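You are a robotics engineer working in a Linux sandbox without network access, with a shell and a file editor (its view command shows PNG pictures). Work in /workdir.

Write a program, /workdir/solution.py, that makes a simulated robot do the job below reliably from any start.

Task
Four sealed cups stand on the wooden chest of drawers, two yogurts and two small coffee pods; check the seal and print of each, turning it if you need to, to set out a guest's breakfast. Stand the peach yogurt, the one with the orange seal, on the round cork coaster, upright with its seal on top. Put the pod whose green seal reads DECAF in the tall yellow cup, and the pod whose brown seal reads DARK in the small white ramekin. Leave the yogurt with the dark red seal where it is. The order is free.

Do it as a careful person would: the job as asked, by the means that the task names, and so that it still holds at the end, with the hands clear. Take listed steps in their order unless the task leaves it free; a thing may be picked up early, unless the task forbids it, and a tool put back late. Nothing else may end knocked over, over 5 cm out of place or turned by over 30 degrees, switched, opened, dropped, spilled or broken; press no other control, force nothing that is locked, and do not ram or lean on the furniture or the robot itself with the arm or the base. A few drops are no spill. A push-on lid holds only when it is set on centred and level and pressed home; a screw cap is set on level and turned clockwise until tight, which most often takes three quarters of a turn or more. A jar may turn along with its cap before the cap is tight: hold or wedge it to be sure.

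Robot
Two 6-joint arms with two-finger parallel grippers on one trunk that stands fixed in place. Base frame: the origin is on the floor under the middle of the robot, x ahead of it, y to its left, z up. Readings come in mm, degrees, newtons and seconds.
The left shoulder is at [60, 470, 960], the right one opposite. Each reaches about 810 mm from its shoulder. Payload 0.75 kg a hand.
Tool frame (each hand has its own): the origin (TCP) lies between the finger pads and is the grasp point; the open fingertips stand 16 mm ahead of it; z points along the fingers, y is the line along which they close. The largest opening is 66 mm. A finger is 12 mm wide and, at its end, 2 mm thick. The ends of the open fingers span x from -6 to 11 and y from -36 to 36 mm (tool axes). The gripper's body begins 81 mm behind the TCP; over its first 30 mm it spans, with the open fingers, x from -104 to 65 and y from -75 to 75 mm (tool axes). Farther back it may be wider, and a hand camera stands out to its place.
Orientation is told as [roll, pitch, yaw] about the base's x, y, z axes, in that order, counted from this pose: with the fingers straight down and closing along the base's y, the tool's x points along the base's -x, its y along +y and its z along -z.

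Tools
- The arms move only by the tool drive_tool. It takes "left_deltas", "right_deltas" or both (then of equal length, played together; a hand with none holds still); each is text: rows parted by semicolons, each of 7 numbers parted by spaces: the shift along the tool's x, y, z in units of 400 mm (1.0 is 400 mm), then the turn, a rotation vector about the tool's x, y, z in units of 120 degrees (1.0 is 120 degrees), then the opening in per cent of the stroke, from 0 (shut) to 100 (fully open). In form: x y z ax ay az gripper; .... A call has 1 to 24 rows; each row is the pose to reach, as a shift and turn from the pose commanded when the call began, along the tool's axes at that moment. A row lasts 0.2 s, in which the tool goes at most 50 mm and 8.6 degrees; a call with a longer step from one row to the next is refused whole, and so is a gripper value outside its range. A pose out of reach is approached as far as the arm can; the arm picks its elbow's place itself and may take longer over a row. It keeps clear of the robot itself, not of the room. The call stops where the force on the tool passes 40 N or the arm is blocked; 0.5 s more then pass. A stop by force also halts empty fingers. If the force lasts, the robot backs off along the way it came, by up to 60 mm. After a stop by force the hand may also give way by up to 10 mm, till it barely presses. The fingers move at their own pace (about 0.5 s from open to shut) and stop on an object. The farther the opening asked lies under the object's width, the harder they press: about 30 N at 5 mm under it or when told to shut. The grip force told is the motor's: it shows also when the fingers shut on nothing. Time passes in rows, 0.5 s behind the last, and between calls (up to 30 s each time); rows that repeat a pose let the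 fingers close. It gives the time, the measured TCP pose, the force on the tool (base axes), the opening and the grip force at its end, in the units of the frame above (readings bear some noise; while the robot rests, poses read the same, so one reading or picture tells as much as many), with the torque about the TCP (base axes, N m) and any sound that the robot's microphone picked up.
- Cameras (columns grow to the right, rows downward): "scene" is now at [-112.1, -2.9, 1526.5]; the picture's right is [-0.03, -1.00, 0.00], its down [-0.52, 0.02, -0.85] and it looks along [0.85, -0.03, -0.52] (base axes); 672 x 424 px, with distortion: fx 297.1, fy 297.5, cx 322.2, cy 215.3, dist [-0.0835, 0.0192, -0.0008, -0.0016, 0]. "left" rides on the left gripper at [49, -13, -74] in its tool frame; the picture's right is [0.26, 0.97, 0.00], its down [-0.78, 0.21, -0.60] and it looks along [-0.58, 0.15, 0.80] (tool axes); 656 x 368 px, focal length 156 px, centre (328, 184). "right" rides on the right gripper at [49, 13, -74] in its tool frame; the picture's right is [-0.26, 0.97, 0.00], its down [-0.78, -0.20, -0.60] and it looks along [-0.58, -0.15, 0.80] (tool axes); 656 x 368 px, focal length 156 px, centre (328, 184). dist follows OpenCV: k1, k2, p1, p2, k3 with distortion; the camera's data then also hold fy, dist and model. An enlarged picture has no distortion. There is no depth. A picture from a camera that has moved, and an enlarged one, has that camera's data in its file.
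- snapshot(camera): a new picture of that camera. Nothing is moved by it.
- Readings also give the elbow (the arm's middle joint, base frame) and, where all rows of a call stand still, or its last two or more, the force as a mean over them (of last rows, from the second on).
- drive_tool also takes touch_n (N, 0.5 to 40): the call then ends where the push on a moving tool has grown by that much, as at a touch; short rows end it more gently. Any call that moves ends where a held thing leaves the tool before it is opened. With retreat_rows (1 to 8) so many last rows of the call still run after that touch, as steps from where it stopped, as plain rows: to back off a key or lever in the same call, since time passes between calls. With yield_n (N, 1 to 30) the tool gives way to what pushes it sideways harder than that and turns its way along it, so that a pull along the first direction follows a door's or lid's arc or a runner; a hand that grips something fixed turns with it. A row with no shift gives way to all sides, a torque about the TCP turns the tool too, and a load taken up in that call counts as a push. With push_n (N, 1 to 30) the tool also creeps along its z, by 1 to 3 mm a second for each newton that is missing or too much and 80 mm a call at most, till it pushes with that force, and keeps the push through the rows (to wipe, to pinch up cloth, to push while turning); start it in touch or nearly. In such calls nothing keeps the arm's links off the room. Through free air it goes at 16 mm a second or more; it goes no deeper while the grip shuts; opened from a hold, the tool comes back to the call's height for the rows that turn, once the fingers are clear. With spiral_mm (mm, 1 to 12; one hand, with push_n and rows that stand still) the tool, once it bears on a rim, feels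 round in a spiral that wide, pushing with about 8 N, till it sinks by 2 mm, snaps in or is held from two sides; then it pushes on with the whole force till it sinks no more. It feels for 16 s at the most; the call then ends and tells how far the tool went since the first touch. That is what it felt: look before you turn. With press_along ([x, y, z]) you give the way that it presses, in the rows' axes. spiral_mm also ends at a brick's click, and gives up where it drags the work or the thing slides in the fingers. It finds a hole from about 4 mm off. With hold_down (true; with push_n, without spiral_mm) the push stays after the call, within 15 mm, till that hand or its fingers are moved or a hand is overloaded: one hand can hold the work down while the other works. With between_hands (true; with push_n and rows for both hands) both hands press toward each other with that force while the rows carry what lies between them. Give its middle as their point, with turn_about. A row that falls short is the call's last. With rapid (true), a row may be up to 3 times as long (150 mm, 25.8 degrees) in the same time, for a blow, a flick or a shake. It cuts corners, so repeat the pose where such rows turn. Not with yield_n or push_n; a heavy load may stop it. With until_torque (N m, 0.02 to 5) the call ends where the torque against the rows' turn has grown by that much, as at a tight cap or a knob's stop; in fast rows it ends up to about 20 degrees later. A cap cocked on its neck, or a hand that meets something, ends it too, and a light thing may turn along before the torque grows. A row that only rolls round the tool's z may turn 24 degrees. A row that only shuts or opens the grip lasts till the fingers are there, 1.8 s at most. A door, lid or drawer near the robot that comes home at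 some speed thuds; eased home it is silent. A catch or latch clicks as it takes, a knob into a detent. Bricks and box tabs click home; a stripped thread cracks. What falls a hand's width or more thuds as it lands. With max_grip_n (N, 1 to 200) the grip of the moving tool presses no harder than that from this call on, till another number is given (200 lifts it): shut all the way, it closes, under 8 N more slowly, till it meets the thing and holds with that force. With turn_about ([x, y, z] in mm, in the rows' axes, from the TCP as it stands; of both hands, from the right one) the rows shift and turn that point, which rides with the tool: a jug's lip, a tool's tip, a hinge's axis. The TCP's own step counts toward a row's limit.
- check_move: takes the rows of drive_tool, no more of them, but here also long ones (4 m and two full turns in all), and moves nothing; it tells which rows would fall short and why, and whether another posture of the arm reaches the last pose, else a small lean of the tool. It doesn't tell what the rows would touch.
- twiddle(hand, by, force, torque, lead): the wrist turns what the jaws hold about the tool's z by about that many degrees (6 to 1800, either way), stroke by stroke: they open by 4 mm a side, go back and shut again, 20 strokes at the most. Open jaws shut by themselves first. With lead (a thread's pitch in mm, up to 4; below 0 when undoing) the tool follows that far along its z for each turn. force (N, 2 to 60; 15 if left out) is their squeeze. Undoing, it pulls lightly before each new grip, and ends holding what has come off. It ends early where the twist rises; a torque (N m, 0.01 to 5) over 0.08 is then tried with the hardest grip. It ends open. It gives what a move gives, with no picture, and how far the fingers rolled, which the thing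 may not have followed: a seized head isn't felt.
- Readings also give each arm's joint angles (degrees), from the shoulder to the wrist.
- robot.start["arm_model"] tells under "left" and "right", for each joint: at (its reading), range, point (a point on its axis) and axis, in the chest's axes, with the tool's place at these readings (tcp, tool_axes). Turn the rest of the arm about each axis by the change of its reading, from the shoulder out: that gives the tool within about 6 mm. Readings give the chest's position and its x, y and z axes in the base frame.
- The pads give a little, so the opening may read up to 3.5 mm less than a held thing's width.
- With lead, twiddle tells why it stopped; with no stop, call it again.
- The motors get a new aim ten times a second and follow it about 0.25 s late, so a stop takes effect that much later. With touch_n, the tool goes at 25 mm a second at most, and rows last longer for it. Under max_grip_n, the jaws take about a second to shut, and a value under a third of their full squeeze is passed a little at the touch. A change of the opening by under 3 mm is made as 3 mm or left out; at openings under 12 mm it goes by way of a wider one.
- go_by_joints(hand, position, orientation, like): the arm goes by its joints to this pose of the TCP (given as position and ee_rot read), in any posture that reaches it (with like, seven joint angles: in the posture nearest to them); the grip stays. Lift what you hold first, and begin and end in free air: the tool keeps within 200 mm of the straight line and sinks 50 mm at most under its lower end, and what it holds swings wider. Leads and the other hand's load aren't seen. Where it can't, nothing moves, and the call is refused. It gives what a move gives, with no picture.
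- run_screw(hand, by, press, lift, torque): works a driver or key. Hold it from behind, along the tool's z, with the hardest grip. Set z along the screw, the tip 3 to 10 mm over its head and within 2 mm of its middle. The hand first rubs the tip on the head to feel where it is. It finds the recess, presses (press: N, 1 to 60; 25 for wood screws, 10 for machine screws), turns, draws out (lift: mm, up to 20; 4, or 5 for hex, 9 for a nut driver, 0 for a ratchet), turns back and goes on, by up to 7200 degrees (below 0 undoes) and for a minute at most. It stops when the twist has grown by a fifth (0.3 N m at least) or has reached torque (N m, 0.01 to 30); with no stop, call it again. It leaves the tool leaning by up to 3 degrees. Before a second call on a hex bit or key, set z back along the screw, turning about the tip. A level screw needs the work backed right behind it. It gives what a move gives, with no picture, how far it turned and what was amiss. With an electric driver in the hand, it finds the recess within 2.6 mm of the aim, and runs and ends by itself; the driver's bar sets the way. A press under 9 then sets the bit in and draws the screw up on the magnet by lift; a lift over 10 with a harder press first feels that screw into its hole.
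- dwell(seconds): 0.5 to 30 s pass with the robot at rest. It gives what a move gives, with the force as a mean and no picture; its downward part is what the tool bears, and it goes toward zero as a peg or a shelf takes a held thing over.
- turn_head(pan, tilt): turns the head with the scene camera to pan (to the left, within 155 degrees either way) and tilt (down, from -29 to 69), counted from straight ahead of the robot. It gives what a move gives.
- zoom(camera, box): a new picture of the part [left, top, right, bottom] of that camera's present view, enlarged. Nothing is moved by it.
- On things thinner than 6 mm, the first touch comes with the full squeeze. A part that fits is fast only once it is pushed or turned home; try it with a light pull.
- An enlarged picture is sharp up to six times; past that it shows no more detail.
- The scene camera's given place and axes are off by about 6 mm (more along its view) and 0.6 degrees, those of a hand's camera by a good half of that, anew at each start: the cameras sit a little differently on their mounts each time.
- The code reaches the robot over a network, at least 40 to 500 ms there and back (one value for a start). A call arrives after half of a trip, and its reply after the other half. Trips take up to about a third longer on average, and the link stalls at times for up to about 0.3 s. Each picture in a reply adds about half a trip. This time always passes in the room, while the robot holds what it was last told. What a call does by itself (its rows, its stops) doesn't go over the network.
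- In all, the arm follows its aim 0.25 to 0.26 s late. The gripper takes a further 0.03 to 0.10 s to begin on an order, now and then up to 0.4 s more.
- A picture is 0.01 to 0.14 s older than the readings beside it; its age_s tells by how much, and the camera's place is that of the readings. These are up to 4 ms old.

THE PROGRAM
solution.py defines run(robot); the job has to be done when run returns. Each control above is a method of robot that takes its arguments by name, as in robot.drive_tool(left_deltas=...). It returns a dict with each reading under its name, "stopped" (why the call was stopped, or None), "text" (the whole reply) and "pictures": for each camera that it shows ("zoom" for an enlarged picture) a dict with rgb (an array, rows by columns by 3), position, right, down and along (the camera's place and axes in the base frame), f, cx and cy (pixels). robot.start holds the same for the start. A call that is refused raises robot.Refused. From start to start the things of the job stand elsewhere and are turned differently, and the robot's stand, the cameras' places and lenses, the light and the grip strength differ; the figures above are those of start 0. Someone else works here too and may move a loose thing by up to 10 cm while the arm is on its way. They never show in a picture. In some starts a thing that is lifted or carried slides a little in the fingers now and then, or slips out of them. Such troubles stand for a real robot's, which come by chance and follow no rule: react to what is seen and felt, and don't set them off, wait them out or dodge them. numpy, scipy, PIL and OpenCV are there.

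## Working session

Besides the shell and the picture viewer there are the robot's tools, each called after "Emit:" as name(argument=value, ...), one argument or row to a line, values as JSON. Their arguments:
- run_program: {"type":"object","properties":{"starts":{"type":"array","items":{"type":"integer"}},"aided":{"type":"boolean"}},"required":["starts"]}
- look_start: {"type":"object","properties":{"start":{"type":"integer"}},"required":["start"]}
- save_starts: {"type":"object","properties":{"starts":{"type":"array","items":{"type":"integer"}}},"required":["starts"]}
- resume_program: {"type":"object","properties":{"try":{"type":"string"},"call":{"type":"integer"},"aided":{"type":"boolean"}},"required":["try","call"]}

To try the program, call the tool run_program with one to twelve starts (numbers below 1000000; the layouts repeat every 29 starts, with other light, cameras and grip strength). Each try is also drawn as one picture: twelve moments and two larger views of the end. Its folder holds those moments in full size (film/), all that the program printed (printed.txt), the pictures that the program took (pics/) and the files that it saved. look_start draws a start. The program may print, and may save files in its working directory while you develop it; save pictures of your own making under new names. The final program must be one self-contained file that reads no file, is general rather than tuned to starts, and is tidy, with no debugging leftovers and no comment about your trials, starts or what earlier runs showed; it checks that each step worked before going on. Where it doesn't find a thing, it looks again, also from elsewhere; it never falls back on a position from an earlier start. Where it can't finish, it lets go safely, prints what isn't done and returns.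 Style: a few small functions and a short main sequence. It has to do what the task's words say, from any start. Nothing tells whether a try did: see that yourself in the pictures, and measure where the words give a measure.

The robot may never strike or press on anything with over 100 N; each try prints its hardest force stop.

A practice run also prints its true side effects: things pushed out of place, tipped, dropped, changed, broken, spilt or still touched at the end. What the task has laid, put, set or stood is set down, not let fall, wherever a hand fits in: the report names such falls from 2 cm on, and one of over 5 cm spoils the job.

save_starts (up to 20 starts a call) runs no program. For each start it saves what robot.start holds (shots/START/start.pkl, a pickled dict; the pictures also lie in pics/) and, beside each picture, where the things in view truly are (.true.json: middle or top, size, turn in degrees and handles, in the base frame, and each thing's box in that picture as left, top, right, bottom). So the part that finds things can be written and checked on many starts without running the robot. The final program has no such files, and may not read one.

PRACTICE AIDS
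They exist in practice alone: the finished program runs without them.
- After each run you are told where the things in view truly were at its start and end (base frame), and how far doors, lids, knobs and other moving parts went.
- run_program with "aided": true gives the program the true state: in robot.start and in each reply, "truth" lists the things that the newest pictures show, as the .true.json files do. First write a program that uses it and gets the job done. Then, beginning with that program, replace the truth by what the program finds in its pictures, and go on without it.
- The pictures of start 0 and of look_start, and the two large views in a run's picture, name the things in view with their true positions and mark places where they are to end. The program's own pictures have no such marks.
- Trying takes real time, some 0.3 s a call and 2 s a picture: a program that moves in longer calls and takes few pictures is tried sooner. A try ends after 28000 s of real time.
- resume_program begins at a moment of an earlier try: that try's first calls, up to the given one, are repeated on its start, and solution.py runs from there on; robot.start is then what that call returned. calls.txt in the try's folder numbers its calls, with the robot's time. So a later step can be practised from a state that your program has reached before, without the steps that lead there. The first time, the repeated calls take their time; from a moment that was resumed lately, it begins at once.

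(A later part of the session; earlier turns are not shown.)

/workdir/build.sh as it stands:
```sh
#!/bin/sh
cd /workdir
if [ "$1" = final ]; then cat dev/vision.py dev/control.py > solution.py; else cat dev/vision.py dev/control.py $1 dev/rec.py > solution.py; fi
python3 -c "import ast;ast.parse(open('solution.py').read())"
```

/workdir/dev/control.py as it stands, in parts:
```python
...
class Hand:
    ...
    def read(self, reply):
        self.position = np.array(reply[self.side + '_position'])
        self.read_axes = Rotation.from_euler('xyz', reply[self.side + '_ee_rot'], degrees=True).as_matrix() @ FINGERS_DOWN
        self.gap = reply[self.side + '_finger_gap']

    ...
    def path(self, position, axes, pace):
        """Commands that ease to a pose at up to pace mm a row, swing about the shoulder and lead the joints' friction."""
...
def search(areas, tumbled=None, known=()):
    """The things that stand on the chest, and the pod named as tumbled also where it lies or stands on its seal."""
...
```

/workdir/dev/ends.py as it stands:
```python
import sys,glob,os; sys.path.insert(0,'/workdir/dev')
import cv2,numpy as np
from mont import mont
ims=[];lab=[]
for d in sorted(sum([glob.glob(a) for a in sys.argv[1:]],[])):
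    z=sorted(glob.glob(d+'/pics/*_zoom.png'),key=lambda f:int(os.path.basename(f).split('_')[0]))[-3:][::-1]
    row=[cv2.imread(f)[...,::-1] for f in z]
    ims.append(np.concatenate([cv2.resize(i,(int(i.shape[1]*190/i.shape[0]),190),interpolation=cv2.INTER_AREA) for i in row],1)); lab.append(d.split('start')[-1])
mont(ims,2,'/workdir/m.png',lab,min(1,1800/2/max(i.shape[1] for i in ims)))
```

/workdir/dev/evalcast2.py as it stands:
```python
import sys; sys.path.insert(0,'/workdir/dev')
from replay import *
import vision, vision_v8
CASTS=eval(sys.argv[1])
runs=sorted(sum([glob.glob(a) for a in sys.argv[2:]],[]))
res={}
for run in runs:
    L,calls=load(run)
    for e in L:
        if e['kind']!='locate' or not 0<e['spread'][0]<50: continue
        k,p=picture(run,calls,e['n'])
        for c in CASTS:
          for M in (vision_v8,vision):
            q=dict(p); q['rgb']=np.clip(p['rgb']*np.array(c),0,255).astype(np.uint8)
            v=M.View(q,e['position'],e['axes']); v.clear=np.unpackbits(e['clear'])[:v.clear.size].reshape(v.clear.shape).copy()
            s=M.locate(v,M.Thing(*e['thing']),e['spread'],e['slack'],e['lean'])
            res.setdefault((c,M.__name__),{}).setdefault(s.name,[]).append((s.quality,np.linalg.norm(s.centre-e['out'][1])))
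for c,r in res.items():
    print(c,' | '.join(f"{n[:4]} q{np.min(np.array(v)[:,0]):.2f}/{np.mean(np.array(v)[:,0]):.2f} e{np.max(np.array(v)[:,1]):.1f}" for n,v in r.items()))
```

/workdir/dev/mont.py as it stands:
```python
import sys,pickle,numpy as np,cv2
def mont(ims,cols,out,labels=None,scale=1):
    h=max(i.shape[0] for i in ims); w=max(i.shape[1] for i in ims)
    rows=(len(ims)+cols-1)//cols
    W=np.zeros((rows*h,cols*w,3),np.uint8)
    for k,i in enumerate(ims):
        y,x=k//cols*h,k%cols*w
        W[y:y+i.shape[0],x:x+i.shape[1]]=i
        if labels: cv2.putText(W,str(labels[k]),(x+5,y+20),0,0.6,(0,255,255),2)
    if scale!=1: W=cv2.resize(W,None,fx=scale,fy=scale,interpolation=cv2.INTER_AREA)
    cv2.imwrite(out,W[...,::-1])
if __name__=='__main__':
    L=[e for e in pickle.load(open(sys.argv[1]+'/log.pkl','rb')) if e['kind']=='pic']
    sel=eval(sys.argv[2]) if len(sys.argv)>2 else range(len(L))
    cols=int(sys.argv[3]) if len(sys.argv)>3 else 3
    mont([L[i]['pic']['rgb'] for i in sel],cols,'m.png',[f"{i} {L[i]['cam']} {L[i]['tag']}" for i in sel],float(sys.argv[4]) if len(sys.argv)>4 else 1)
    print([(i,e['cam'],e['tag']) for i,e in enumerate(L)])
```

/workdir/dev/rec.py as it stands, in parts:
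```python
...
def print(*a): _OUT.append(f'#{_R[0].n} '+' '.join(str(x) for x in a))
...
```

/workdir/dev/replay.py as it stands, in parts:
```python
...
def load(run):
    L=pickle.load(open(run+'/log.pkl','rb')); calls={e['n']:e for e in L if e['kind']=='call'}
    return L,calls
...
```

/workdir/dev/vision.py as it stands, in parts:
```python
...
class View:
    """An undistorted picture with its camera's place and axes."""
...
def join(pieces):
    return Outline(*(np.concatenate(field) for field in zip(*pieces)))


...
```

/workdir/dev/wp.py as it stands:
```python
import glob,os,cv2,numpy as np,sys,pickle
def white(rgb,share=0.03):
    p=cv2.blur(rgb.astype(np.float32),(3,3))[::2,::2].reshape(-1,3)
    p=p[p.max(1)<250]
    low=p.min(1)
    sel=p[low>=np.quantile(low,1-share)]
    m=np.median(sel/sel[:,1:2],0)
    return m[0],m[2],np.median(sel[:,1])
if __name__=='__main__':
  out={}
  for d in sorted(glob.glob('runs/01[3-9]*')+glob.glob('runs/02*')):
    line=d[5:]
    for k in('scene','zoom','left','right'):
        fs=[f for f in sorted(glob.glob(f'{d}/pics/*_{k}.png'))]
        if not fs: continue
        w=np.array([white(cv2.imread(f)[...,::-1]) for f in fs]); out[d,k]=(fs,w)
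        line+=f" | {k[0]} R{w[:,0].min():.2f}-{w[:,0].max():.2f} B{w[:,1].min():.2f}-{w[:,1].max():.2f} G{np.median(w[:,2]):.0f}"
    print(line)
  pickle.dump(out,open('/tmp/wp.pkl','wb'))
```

```bash
cd /workdir && grep -E "(see) .* q 0\.[0-4]" runs/01[678]_*/out.txt | cut -c1-170
cat > dev/evalcast3.py <<'E'
import sys,glob,os,json; sys.path.insert(0,'/workdir/dev')
import types,cv2,numpy as np
def mod(name,src):
    m=types.ModuleType(name); exec(src,m.__dict__); return m
OLD=mod('old',open('/workdir/dev/final_v8.py').read()); NEW=mod('new',open('/workdir/dev/vision.py').read()+open('/workdir/dev/control.py').read())
def pic(f,c):
    j=json.load(open(f[:-4]+'.json')); j=j.get('camera',j) if isinstance(j.get('camera'),dict) else j
    p={k:(np.array(v,float) if isinstance(v,list) else v) for k,v in j.items()}; p['rgb']=np.clip(cv2.imread(f)[...,::-1]*np.array(c),0,255).astype(np.uint8); return p
CASTS=eval(sys.argv[1]); Q={}
for d in sorted(sum([glob.glob(a) for a in sys.argv[2:]],[])):
    z=sorted(glob.glob(d+'/pics/*_zoom.png'),key=lambda f:int(os.path.basename(f).split('_')[0]))
    for i in (0,len(z)-3):
        def sv(S,c): return S.search([(S.View(pic(f,c)),m,S.AREA_SPREAD) for f,m in zip(z[i:i+3],S.AREAS)])
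        ref=sv(OLD,(1,1,1))
        for n,t in ref.items(): Q.setdefault('old',{}).setdefault((n,i>0),[]).append(t.quality)
        for c in CASTS:
            T=sv(NEW,c)
            for n,t in T.items(): Q.setdefault(c,{}).setdefault((n,i>0),[]).append(t.quality)
            diff=[f'{n}:{ref[n].quality if n in ref else 0:.2f}->{T[n].quality if n in T else 0:.2f}' for n in {*ref,*T} if n not in ref or n not in T or np.linalg.norm(ref[n].centre-T[n].centre)>4]
            if diff: print(d[5:],i,c,diff,flush=True)
for c,r in Q.items():
    for end in (False,True): print(c,end,' | '.join(f'{n[:4]} {len(v)} {min(v):.2f}/{np.mean(v):.2f}' for (n,e),v in sorted(r.items()) if e==end))
E
(time python3 dev/evalcast3.py '[(1,1,1),(.76,1,1.15),(1.2,1,.82)]' 'runs/02[01]_*' > /tmp/a.txt) 2>/tmp/a.err &
time timeout 560 python3 dev/evalcast3.py '[(1,1,1)]' 'runs/01[3468]_*'; wait; cat /tmp/a.txt /tmp/a.err
```

```text
runs/017_start2010/out.txt:#24   see cup [ 466.4   64.8 1049.7] moved [-2.2 41.9 11.1] lean 2.3 q 0.24
runs/017_start2013/out.txt:#23   see cup [ 419.5   50.  1042.6] moved [-26.8  19.1  -1.5] lean 1.8 q 0.21
runs/017_start2013/out.txt:#85   see ramekin [386.5  -4.2 998.6] moved [-43.4  12.5 -18.9] lean 1.9 q 0.29
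runs/017_start2014/out.txt:#91   see peach [ 361.    79.5 1033.3] moved [-1.1 -0.4 -0.4] lean 0.5 q 0.48
runs/017_start2014/out.txt:#96   see coaster [ 320.8  291.3 1012.6] moved [-29.5  36.6   8.9] lean 0.5 q 0.27
Still running in the background as job /tmp/bash_jobs.1000/621b231699d0 (pid 7485).
real	9m20.024s
user	8m33.698s
sys	0m2.689s
```

```bash
cd /workdir && cat /tmp/bash_jobs.1000/621b231699d0/stdout | tail -20
```

```text
runs/017_start2010/out.txt:#24   see cup [ 466.4   64.8 1049.7] moved [-2.2 41.9 11.1] lean 2.3 q 0.24
runs/017_start2013/out.txt:#23   see cup [ 419.5   50.  1042.6] moved [-26.8  19.1  -1.5] lean 1.8 q 0.21
runs/017_start2013/out.txt:#85   see ramekin [386.5  -4.2 998.6] moved [-43.4  12.5 -18.9] lean 1.9 q 0.29
runs/017_start2014/out.txt:#91   see peach [ 361.    79.5 1033.3] moved [-1.1 -0.4 -0.4] lean 0.5 q 0.48
runs/017_start2014/out.txt:#96   see coaster [ 320.8  291.3 1012.6] moved [-29.5  36.6   8.9] lean 0.5 q 0.27
old False cher 15 0.80/0.90 | coas 15 0.98/0.99 | cup 15 0.71/0.81 | dark 15 0.93/0.97 | deca 15 0.98/0.99 | peac 15 0.73/0.85 | rame 15 0.91/0.94
old True cher 15 0.72/0.88 | coas 15 0.88/0.97 | cup 15 0.66/0.82 | dark 15 0.72/0.79 | peac 15 0.81/0.88 | rame 15 0.91/0.96
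(1, 1, 1) False cher 15 0.82/0.90 | coas 15 0.98/0.99 | cup 15 0.75/0.81 | dark 15 0.95/0.98 | deca 15 0.96/0.99 | peac 15 0.72/0.84 | rame 15 0.90/0.94
(1, 1, 1) True cher 15 0.72/0.89 | coas 15 0.90/0.98 | cup 15 0.65/0.82 | dark 15 0.68/0.78 | peac 15 0.81/0.89 | rame 15 0.88/0.96
(0.76, 1, 1.15) False cher 15 0.78/0.90 | coas 15 0.96/0.99 | cup 15 0.70/0.81 | dark 15 0.94/0.98 | deca 15 0.98/0.99 | peac 15 0.72/0.84 | rame 15 0.90/0.94
(0.76, 1, 1.15) True cher 15 0.72/0.89 | coas 15 0.87/0.97 | cup 15 0.68/0.82 | dark 15 0.68/0.78 | peac 15 0.81/0.89 | rame 15 0.87/0.97
(1.2, 1, 0.82) False cher 15 0.78/0.90 | coas 15 0.96/0.99 | cup 15 0.74/0.82 | dark 15 0.95/0.98 | deca 15 0.98/0.99 | peac 15 0.72/0.83 | rame 15 0.89/0.94
(1.2, 1, 0.82) True cher 15 0.72/0.87 | coas 15 0.87/0.97 | cup 15 0.66/0.82 | dark 15 0.68/0.78 | peac 15 0.80/0.89 | rame 15 0.88/0.96

real	11m33.897s
user	10m40.100s
sys	0m4.512s
```

```bash
cd /workdir && (time python3 dev/evalcast3.py '[(.55,.55,.55),(.7,.7,.7),(1.35,1.35,1.35)]' 'runs/020_*' > /tmp/a.txt) 2>/tmp/a.err &
cd /workdir; sed -i 's/for M in (vision_v8,vision):/for M in (vision,):/' dev/evalcast2.py; time python3 dev/evalcast2.py '[(1,1,1),(.55,.55,.55),(.7,.7,.7),(1.35,1.35,1.35)]' 'runs/018_start201[5-9]'; wait; cat /tmp/a.txt /tmp/a.err
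python3 - <<'E'
import sys; sys.path.insert(0,'/workdir/dev')
import glob,cv2,numpy as np
from wp import white
fs=sorted(set(glob.glob('/workdir/shots/*/pics/*scene.png')+glob.glob('/workdir/runs/*/pics/000_scene.png')))
for k in('scene','left','right'):
    g=np.array([white(cv2.imread(f.replace('scene',k))[...,::-1])[2] for f in fs]); m=np.array([cv2.imread(f.replace('scene',k)).mean() for f in fs])
    print(k,len(g),np.percentile(g,[0,2,10,50,90,98,100]).round(),np.percentile(m,[0,2,10,50,90,98,100]).round())
E
```

```text
((1, 1, 1), 'vision') deca q0.61/0.83 e1.3 | cup q0.86/0.92 e0.3 | dark q0.65/0.84 e1.5 | rame q0.83/0.89 e0.3 | peac q0.72/0.82 e1.9 | coas q0.91/0.95 e0.2
((0.55, 0.55, 0.55), 'vision') deca q0.62/0.83 e1.4 | cup q0.84/0.92 e0.5 | dark q0.65/0.83 e1.9 | rame q0.57/0.78 e0.5 | peac q0.34/0.73 e1.5 | coas q0.86/0.94 e0.4
((0.7, 0.7, 0.7), 'vision') deca q0.63/0.84 e0.7 | cup q0.86/0.92 e0.5 | dark q0.63/0.83 e1.8 | rame q0.85/0.89 e0.4 | peac q0.72/0.81 e0.5 | coas q0.90/0.95 e0.5
((1.35, 1.35, 1.35), 'vision') deca q0.65/0.84 e2.1 | cup q0.86/0.91 e1.6 | dark q0.74/0.86 e11.0 | rame q0.85/0.89 e0.4 | peac q0.72/0.82 e1.5 | coas q0.89/0.95 e1.0
020_start2023 27 (0.55, 0.55, 0.55) ['ramekin:0.97->0.00', 'dark:0.80->0.00']
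020_start2024 27 (0.55, 0.55, 0.55) ['dark:0.72->0.00']
020_start2024 27 (0.7, 0.7, 0.7) ['dark:0.72->0.00']
020_start2025 27 (0.55, 0.55, 0.55) ['ramekin:0.97->0.00', 'dark:0.80->0.00']
020_start2025 27 (0.7, 0.7, 0.7) ['dark:0.80->0.00']
020_start2026 27 (0.55, 0.55, 0.55) ['dark:0.81->0.00']
020_start2027 33 (0.55, 0.55, 0.55) ['dark:0.81->0.00']
020_start2027 33 (0.7, 0.7, 0.7) ['dark:0.81->0.00']
020_start2028 27 (0.55, 0.55, 0.55) ['dark:0.78->0.00']
020_start2028 27 (0.7, 0.7, 0.7) ['dark:0.78->0.00']
old False cher 6 0.83/0.89 | coas 6 0.98/0.99 | cup 6 0.76/0.80 | dark 6 0.97/0.98 | deca 6 0.98/0.99 | peac 6 0.77/0.84 | rame 6 0.92/0.94
old True cher 6 0.74/0.88 | coas 6 0.88/0.96 | cup 6 0.66/0.80 | dark 6 0.72/0.79 | peac 6 0.85/0.90 | rame 6 0.91/0.94
(0.55, 0.55, 0.55) False cher 6 0.80/0.89 | coas 6 0.98/1.00 | cup 6 0.75/0.79 | dark 6 0.96/0.97 | deca 6 0.98/0.99 | peac 6 0.70/0.78 | rame 6 0.94/0.96
(0.55, 0.55, 0.55) True cher 6 0.78/0.90 | coas 6 0.91/0.97 | cup 6 0.68/0.80 | peac 6 0.81/0.87 | rame 4 0.51/0.56
(0.7, 0.7, 0.7) False cher 6 0.81/0.89 | coas 6 0.96/0.99 | cup 6 0.75/0.80 | dark 6 0.96/0.98 | deca 6 0.98/0.99 | peac 6 0.70/0.80 | rame 6 0.93/0.96
(0.7, 0.7, 0.7) True cher 6 0.78/0.89 | coas 6 0.84/0.94 | cup 6 0.67/0.80 | dark 2 0.56/0.69 | peac 6 0.82/0.89 | rame 6 0.53/0.74
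(1.35, 1.35, 1.35) False cher 6 0.74/0.87 | coas 6 0.93/0.99 | cup 6 0.76/0.80 | dark 6 0.97/0.98 | deca 6 0.98/0.99 | peac 6 0.76/0.84 | rame 6 0.92/0.95
(1.35, 1.35, 1.35) True cher 6 0.70/0.84 | coas 6 0.77/0.95 | cup 6 0.67/0.80 | dark 6 0.71/0.77 | peac 6 0.86/0.91 | rame 6 0.94/0.96

real	3m53.110s
user	3m49.699s
sys	0m2.150s
scene 137 [159. 167. 176. 193. 204. 216. 223.] [ 68.  72.  77.  86.  97. 102. 103.]
left 137 [137. 151. 163. 184. 208. 221. 231.] [ 63.  66.  74.  82.  92. 102. 104.]
right 137 [152. 155. 170. 188. 208. 227. 236.] [ 60.  62.  69.  76.  84.  94. 106.]
real	1m43.133s
user	1m38.968s
sys	0m2.414s
```

```bash
cd /workdir && python3 - <<'E'
import pickle,numpy as np
o=pickle.load(open('/tmp/wp.pkl','rb'))
for k in('zoom','left','right'):
    rel=[];ab=[]
    for (d,kk),(fs,w) in o.items():
        if kk!=k: continue
        g=w[[ '/000_' not in f for f in fs],2]
        if len(g): rel+=list(g/np.median(g)); ab+=list(g)
    print(k,np.percentile(rel,[0,2,10,50,90,98,100]).round(2),np.percentile(ab,[0,2,10,50,90,98,100]).round())
fs,w=o['runs/021_start2040','zoom']; print(w[:,2].reshape(-1,3).round())
fs,w=o['runs/020_start2025','zoom']; print(w[:,2].reshape(-1,3).round())
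E
```

```text
zoom [0.82 0.86 0.9  1.   1.17 1.19 1.21] [141. 145. 154. 178. 208. 219. 229.]
left [0.79 0.88 0.94 1.   1.05 1.09 1.13] [166. 185. 196. 215. 233. 240. 244.]
right [0.86 0.91 0.95 1.   1.06 1.1  1.16] [148. 162. 171. 188. 203. 223. 236.]
[[185. 185. 169.]
 [210. 198. 167.]
 [211. 197. 168.]
 [211. 196. 168.]
 [211. 196. 168.]
 [210. 185. 168.]
 [210. 185. 168.]
 [210. 185. 152.]
 [210. 187. 169.]
 [210. 187. 169.]]
[[167. 158. 142.]
 [186. 170. 142.]
 [187. 169. 142.]
 [187. 170. 142.]
 [187. 169. 141.]
 [186. 156. 142.]
 [187. 155. 142.]
 [186. 156. 154.]
 [186. 157. 142.]
 [186. 158. 142.]]
```

```bash
cd /workdir && ./build.sh final && cp solution.py dev/final_v9.py && diff dev/final_v8.py solution.py; python3 -m pyflakes solution.py 2>&1 | head
```

```text
14a15
> WARM_WHITE = np.array([1.025, 1.0, 0.985])
54a56,62
> def white_balanced(rgb):
>     """A picture without its camera's colour cast, which is judged by the palest parts that are not overexposed."""
>     pixels = rgb[rgb.max(2) < 250] + 1
>     palest = pixels[pixels.min(1) >= np.quantile(pixels.min(1), 0.97)]
>     return (rgb * WARM_WHITE / np.median(palest / palest[:, 1:2], 0)).astype(np.float32)
> 
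> 
59c67
<         self.rgb = cv2.GaussianBlur(picture['rgb'].astype(np.float32), (0, 0), 0.7)
---
>         self.rgb = white_balanced(cv2.GaussianBlur(picture['rgb'].astype(np.float32), (0, 0), 0.7))
python3.13: No module named pyflakes
```

Emit:
run_program(
  starts=[2027,3016,3017,3018,3019,3020],
)

```text
start 2027: the program ran to its end; ended at 218 s after 107 calls; force stops 0; side effects: none; picture: runs/023_start2027/film.png
truly, at the start (base frame, mm): peach yogurt cup middle [410.0, 78.0, 1033.0], turned 89.0 degrees; cork coaster middle [373.0, 180.0, 1004.0], turned 90.0 degrees; decaf coffee pod middle [347.0, 299.0, 1021.0], turned -82.0 degrees; yellow child cup middle [583.0, 43.0, 1043.0], turned -50.0 degrees; dark coffee pod middle [340.0, -185.0, 1021.0], turned 57.0 degrees; ramekin middle [388.0, -56.0, 1021.0], turned -5.0 degrees; orange napkin middle [528.0, 229.0, 1001.0], its own corners [[389.0, 371.0, 1001.0], [386.0, 100.0, 1001.0], [659.0, 92.0, 1001.0], [662.0, 363.0, 1001.0]], 100% lying open; pantry right door middle [305.0, 766.0, 1044.0], turned to 0.0 degrees (shut 0.0, open 100.0); cherry yogurt cup middle [500.0, -100.0, 1033.0], turned 90.0 degrees
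truly, at the end (base frame, mm): peach yogurt cup middle [370.0, 183.0, 1039.0], turned 91.0 degrees; cork coaster middle [372.0, 180.0, 1004.0], turned 89.0 degrees; yellow child cup middle [583.0, 40.0, 1043.0], turned -49.0 degrees; dark coffee pod middle [390.0, -57.0, 1027.0], turned 65.0 degrees; ramekin middle [388.0, -56.0, 1021.0], turned -5.0 degrees; orange napkin middle [528.0, 229.0, 1001.0], its own corners [[389.0, 371.0, 1001.0], [386.0, 100.0, 1001.0], [659.0, 92.0, 1001.0], [662.0, 363.0, 1001.0]], 100% lying open; cherry yogurt cup middle [500.0, -100.0, 1033.0], turned 90.0 degrees; pantry right door middle [305.0, 766.0, 1044.0], turned to 0.0 degrees (shut 0.0, open 100.0); blue napkin middle [528.0, -111.0, 1000.0], its own corners [[389.0, 31.0, 1001.0], [386.0, -240.0, 1001.0], [659.0, -248.0, 1002.0], [662.0, 23.0, 1002.0]], 100% lying open
truly, parts that move: pantry right door turns from 0 (shut) to 100 (open) degrees: 0 at the start, 0 to 0 on the way, 0 at the end; linen chest top drawer slides from 0 (shut) to 280 (open) mm: 0 at the start, 0 to 0 on the way, 0 at the end; linen chest second drawer slides from 0 (shut) to 280 (open) mm: -0 at the start, -0 to -0 on the way, -0 at the end

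start 3016: the program ran to its end; ended at 204 s after 106 calls; force stops 0; side effects: none; picture: runs/023_start3016/film.png
truly, at the start (base frame, mm): peach yogurt cup middle [360.0, 30.0, 1033.0], turned 90.0 degrees; cork coaster middle [373.0, 130.0, 1004.0], turned 90.0 degrees; decaf coffee pod middle [351.0, 253.0, 1021.0], turned 157.0 degrees; yellow child cup middle [484.0, 24.0, 1043.0], turned -51.0 degrees; dark coffee pod middle [346.0, -187.0, 1021.0], turned 165.0 degrees; ramekin middle [370.0, -70.0, 1021.0], turned 90.0 degrees; orange napkin middle [528.0, 179.0, 1001.0], its own corners [[389.0, 321.0, 1001.0], [386.0, 50.0, 1001.0], [659.0, 42.0, 1001.0], [662.0, 313.0, 1001.0]], 100% lying open; pantry right door middle [305.0, 716.0, 1044.0], turned to 0.0 degrees (shut 0.0, open 100.0); cherry yogurt cup middle [500.0, -150.0, 1033.0], turned 90.0 degrees; blue napkin middle [528.0, -161.0, 1000.0], its own corners [[389.0, -19.0, 1001.0], [386.0, -290.0, 1001.0], [659.0, -298.0, 1002.0], [662.0, -27.0, 1002.0]], 100% lying open
truly, at the end (base frame, mm): peach yogurt cup middle [373.0, 132.0, 1039.0], turned 92.0 degrees; cork coaster middle [373.0, 130.0, 1004.0], turned 91.0 degrees; yellow child cup middle [485.0, 25.0, 1043.0], turned -49.0 degrees; dark coffee pod middle [374.0, -70.0, 1026.0], turned 171.0 degrees; ramekin middle [371.0, -71.0, 1021.0], turned 90.0 degrees; cherry yogurt cup middle [500.0, -150.0, 1033.0], turned 90.0 degrees; pantry right door middle [305.0, 716.0, 1044.0], turned to 0.0 degrees (shut 0.0, open 100.0); orange napkin middle [528.0, 179.0, 1001.0], its own corners [[389.0, 320.0, 1001.0], [386.0, 50.0, 1001.0], [659.0, 42.0, 1001.0], [662.0, 313.0, 1001.0]], 100% lying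 open; blue napkin middle [528.0, -161.0, 1000.0], its own corners [[389.0, -19.0, 1001.0], [386.0, -290.0, 1001.0], [659.0, -298.0, 1002.0], [662.0, -27.0, 1002.0]], 100% lying open
truly, parts that move: pantry right door turns from 0 (shut) to 100 (open) degrees: 0 at the start, 0 to 0 on the way, 0 at the end; linen chest top drawer slides from 0 (shut) to 280 (open) mm: 0 at the start, 0 to 0 on the way, 0 at the end; linen chest second drawer slides from 0 (shut) to 280 (open) mm: -0 at the start, -0 to -0 on the way, -0 at the end

start 3017: the program ran to its end; ended at 194 s after 104 calls; force stops 0; side effects: none; picture: runs/023_start3017/film.png
truly, at the start (base frame, mm): peach yogurt cup middle [360.0, 130.0, 1033.0], turned 90.0 degrees; cork coaster middle [373.0, 230.0, 1004.0], turned 90.0 degrees; decaf coffee pod middle [340.0, 414.0, 1021.0], turned 38.0 degrees; yellow child cup middle [507.0, 86.0, 1043.0], turned 131.0 degrees; dark coffee pod middle [347.0, -119.0, 1021.0], turned -87.0 degrees; ramekin middle [370.0, 30.0, 1021.0], turned 90.0 degrees; orange napkin middle [528.0, 279.0, 1001.0], its own corners [[389.0, 420.0, 1001.0], [386.0, 150.0, 1001.0], [659.0, 142.0, 1001.0], [662.0, 413.0, 1001.0]], 100% lying open; pantry right door middle [305.0, 816.0, 1044.0], turned to 0.0 degrees (shut 0.0, open 100.0)
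truly, at the end (base frame, mm): peach yogurt cup middle [372.0, 230.0, 1039.0], turned 103.0 degrees; cork coaster middle [372.0, 229.0, 1003.0], turned 90.0 degrees; yellow child cup middle [505.0, 82.0, 1043.0], turned 135.0 degrees; dark coffee pod middle [370.0, 29.0, 1026.0], turned -85.0 degrees; ramekin middle [370.0, 30.0, 1021.0], turned 90.0 degrees; orange napkin middle [528.0, 279.0, 1001.0], its own corners [[389.0, 421.0, 1001.0], [386.0, 150.0, 1001.0], [659.0, 142.0, 1001.0], [662.0, 413.0, 1001.0]], 100% lying open; cherry yogurt cup middle [500.0, -50.0, 1033.0], turned 90.0 degrees; linen chest top drawer middle [424.0, 110.0, 862.0], slid to 0.0 (shut 0.0, open 280.0)
truly, parts that move: pantry right door turns from 0 (shut) to 100 (open) degrees: 0 at the start, 0 to 0 on the way, 0 at the end; linen chest top drawer slides from 0 (shut) to 280 (open) mm: 0 at the start, 0 to 0 on the way, 0 at the end; linen chest second drawer slides from 0 (shut) to 280 (open) mm: -0 at the start, -0 to -0 on the way, -0 at the end

start 3018: the program ran to its end; ended at 193 s after 107 calls; force stops 0; side effects: none; picture: runs/023_start3018/film.png
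truly, at the start (base frame, mm): peach yogurt cup middle [375.0, 90.0, 1033.0], turned -10.0 degrees; cork coaster middle [364.0, 211.0, 1004.0], turned 115.0 degrees; decaf coffee pod middle [357.0, 313.0, 1021.0], turned 90.0 degrees; yellow child cup middle [505.0, 74.0, 1043.0], turned 57.0 degrees; dark coffee pod middle [347.0, -191.0, 1021.0], turned 46.0 degrees; ramekin middle [362.0, -53.0, 1020.0], turned -134.0 degrees; orange napkin middle [528.0, 229.0, 1001.0], its own corners [[389.0, 371.0, 1001.0], [386.0, 100.0, 1000.0], [659.0, 92.0, 1001.0], [662.0, 363.0, 1001.0]], 100% lying open; pantry right door middle [305.0, 766.0, 1044.0], turned to 0.0 degrees (shut 0.0, open 100.0); cherry yogurt cup middle [500.0, -100.0, 1033.0], turned 90.0 degrees
truly, at the end (base frame, mm): peach yogurt cup middle [366.0, 210.0, 1039.0], turned -15.0 degrees; cork coaster middle [363.0, 212.0, 1004.0], turned 115.0 degrees; yellow child cup middle [504.0, 75.0, 1043.0], turned 60.0 degrees; dark coffee pod middle [365.0, -57.0, 1026.0], turned 46.0 degrees; ramekin middle [362.0, -53.0, 1020.0], turned -134.0 degrees; orange napkin middle [528.0, 229.0, 1001.0], its own corners [[389.0, 370.0, 1001.0], [386.0, 100.0, 1001.0], [659.0, 92.0, 1001.0], [662.0, 363.0, 1001.0]], 100% lying open; cherry yogurt cup middle [500.0, -100.0, 1033.0], turned 90.0 degrees; blue napkin middle [528.0, -111.0, 1000.0], its own corners [[389.0, 31.0, 1001.0], [386.0, -240.0, 1001.0], [659.0, -248.0, 1002.0], [662.0, 23.0, 1002.0]], 100% lying open; pantry right door middle [305.0, 766.0, 1044.0], turned to 0.0 degrees (shut 0.0, open 100.0)
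truly, parts that move: pantry right door turns from 0 (shut) to 100 (open) degrees: 0 at the start, 0 to 0 on the way, 0 at the end; linen chest top drawer slides from 0 (shut) to 280 (open) mm: 0 at the start, 0 to 0 on the way, 0 at the end; linen chest second drawer slides from 0 (shut) to 280 (open) mm: -0 at the start, -0 to -0 on the way, -0 at the end

start 3019: the program ran to its end; ended at 176 s after 101 calls; force stops 0; side effects: none; picture: runs/023_start3019/film.png
truly, at the start (base frame, mm): peach yogurt cup middle [360.0, 80.0, 1033.0], turned 90.0 degrees; cork coaster middle [381.0, 202.0, 1004.0], turned 95.0 degrees; decaf coffee pod middle [344.0, 323.0, 1021.0], turned -50.0 degrees; yellow child cup middle [475.0, 72.0, 1043.0], turned -87.0 degrees; dark coffee pod middle [360.0, -201.0, 1021.0], turned 4.0 degrees; ramekin middle [382.0, -38.0, 1021.0], turned -53.0 degrees; orange napkin middle [528.0, 229.0, 1001.0], its own corners [[389.0, 371.0, 1001.0], [386.0, 100.0, 1001.0], [659.0, 92.0, 1001.0], [662.0, 363.0, 1001.0]], 100% lying open; pantry right door middle [305.0, 766.0, 1044.0], turned to 0.0 degrees (shut 0.0, open 100.0); cherry yogurt cup middle [500.0, -100.0, 1033.0], turned 90.0 degrees
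truly, at the end (base frame, mm): peach yogurt cup middle [375.0, 206.0, 1039.0], turned 104.0 degrees; cork coaster middle [378.0, 204.0, 1004.0], turned 94.0 degrees; yellow child cup middle [476.0, 75.0, 1043.0], turned -89.0 degrees; dark coffee pod middle [383.0, -37.0, 1027.0], turned 12.0 degrees; ramekin middle [382.0, -38.0, 1021.0], turned -53.0 degrees; orange napkin middle [528.0, 229.0, 1001.0], its own corners [[389.0, 371.0, 1001.0], [386.0, 100.0, 1001.0], [659.0, 92.0, 1001.0], [662.0, 363.0, 1001.0]], 100% lying open; cherry yogurt cup middle [500.0, -100.0, 1033.0], turned 90.0 degrees; pantry right door middle [305.0, 766.0, 1044.0], turned to 0.0 degrees (shut 0.0, open 100.0); blue napkin middle [528.0, -111.0, 1000.0], its own corners [[389.0, 31.0, 1001.0], [386.0, -240.0, 1001.0], [659.0, -248.0, 1002.0], [662.0, 23.0, 1002.0]], 100% lying open
truly, parts that move: pantry right door turns from 0 (shut) to 100 (open) degrees: 0 at the start, 0 to 0 on the way, 0 at the end; linen chest top drawer slides from 0 (shut) to 280 (open) mm: 0 at the start, 0 to 0 on the way, 0 at the end; linen chest second drawer slides from 0 (shut) to 280 (open) mm: -0 at the start, -0 to -0 on the way, -0 at the end

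start 3020: the program ran to its end; ended at 181 s after 107 calls; force stops 0; side effects: none; picture: runs/023_start3020/film.png
truly, at the start (base frame, mm): peach yogurt cup middle [360.0, 80.0, 1033.0], turned 90.0 degrees; cork coaster middle [373.0, 180.0, 1004.0], turned 90.0 degrees; decaf coffee pod middle [355.0, 316.0, 1021.0], turned -112.0 degrees; yellow child cup middle [599.0, 43.0, 1043.0], turned -28.0 degrees; dark coffee pod middle [349.0, -160.0, 1021.0], turned -88.0 degrees; ramekin middle [370.0, -20.0, 1021.0], turned 90.0 degrees; orange napkin middle [528.0, 229.0, 1001.0], its own corners [[389.0, 370.0, 1001.0], [386.0, 100.0, 1001.0], [659.0, 92.0, 1001.0], [662.0, 363.0, 1001.0]], 100% lying open; pantry right door middle [305.0, 766.0, 1044.0], turned to 0.0 degrees (shut 0.0, open 100.0); cherry yogurt cup middle [500.0, -100.0, 1033.0], turned 90.0 degrees
truly, at the end (base frame, mm): peach yogurt cup middle [369.0, 174.0, 1039.0], turned 91.0 degrees; cork coaster middle [373.0, 180.0, 1004.0], turned 90.0 degrees; yellow child cup middle [598.0, 43.0, 1043.0], turned -30.0 degrees; dark coffee pod middle [371.0, -23.0, 1026.0], turned -79.0 degrees; ramekin middle [370.0, -20.0, 1021.0], turned 91.0 degrees; orange napkin middle [528.0, 229.0, 1001.0], its own corners [[389.0, 370.0, 1001.0], [386.0, 100.0, 1001.0], [659.0, 92.0, 1001.0], [662.0, 363.0, 1001.0]], 100% lying open; cherry yogurt cup middle [500.0, -100.0, 1033.0], turned 90.0 degrees; pantry right door middle [305.0, 766.0, 1044.0], turned to 0.0 degrees (shut 0.0, open 100.0); blue napkin middle [528.0, -111.0, 1000.0], its own corners [[389.0, 31.0, 1001.0], [386.0, -240.0, 1001.0], [659.0, -248.0, 1002.0], [662.0, 23.0, 1002.0]], 100% lying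 open
truly, parts that move: pantry right door turns from 0 (shut) to 100 (open) degrees: 0 at the start, 0 to 0 on the way, 0 at the end; linen chest top drawer slides from 0 (shut) to 280 (open) mm: 0 at the start, 0 to 0 on the way, 0 at the end; linen chest second drawer slides from 0 (shut) to 280 (open) mm: -0 at the start, -0 to -0 on the way, -0 at the end
```

```bash
cd /workdir && for d in runs/023_*; do cmp $d/solution.py solution.py; wc -c $d/printed.txt; done; python3 dev/ends.py 'runs/023_*'
```

```text
0 runs/023_start2027/printed.txt
0 runs/023_start3016/printed.txt
0 runs/023_start3017/printed.txt
0 runs/023_start3018/printed.txt
0 runs/023_start3019/printed.txt
0 runs/023_start3020/printed.txt
```

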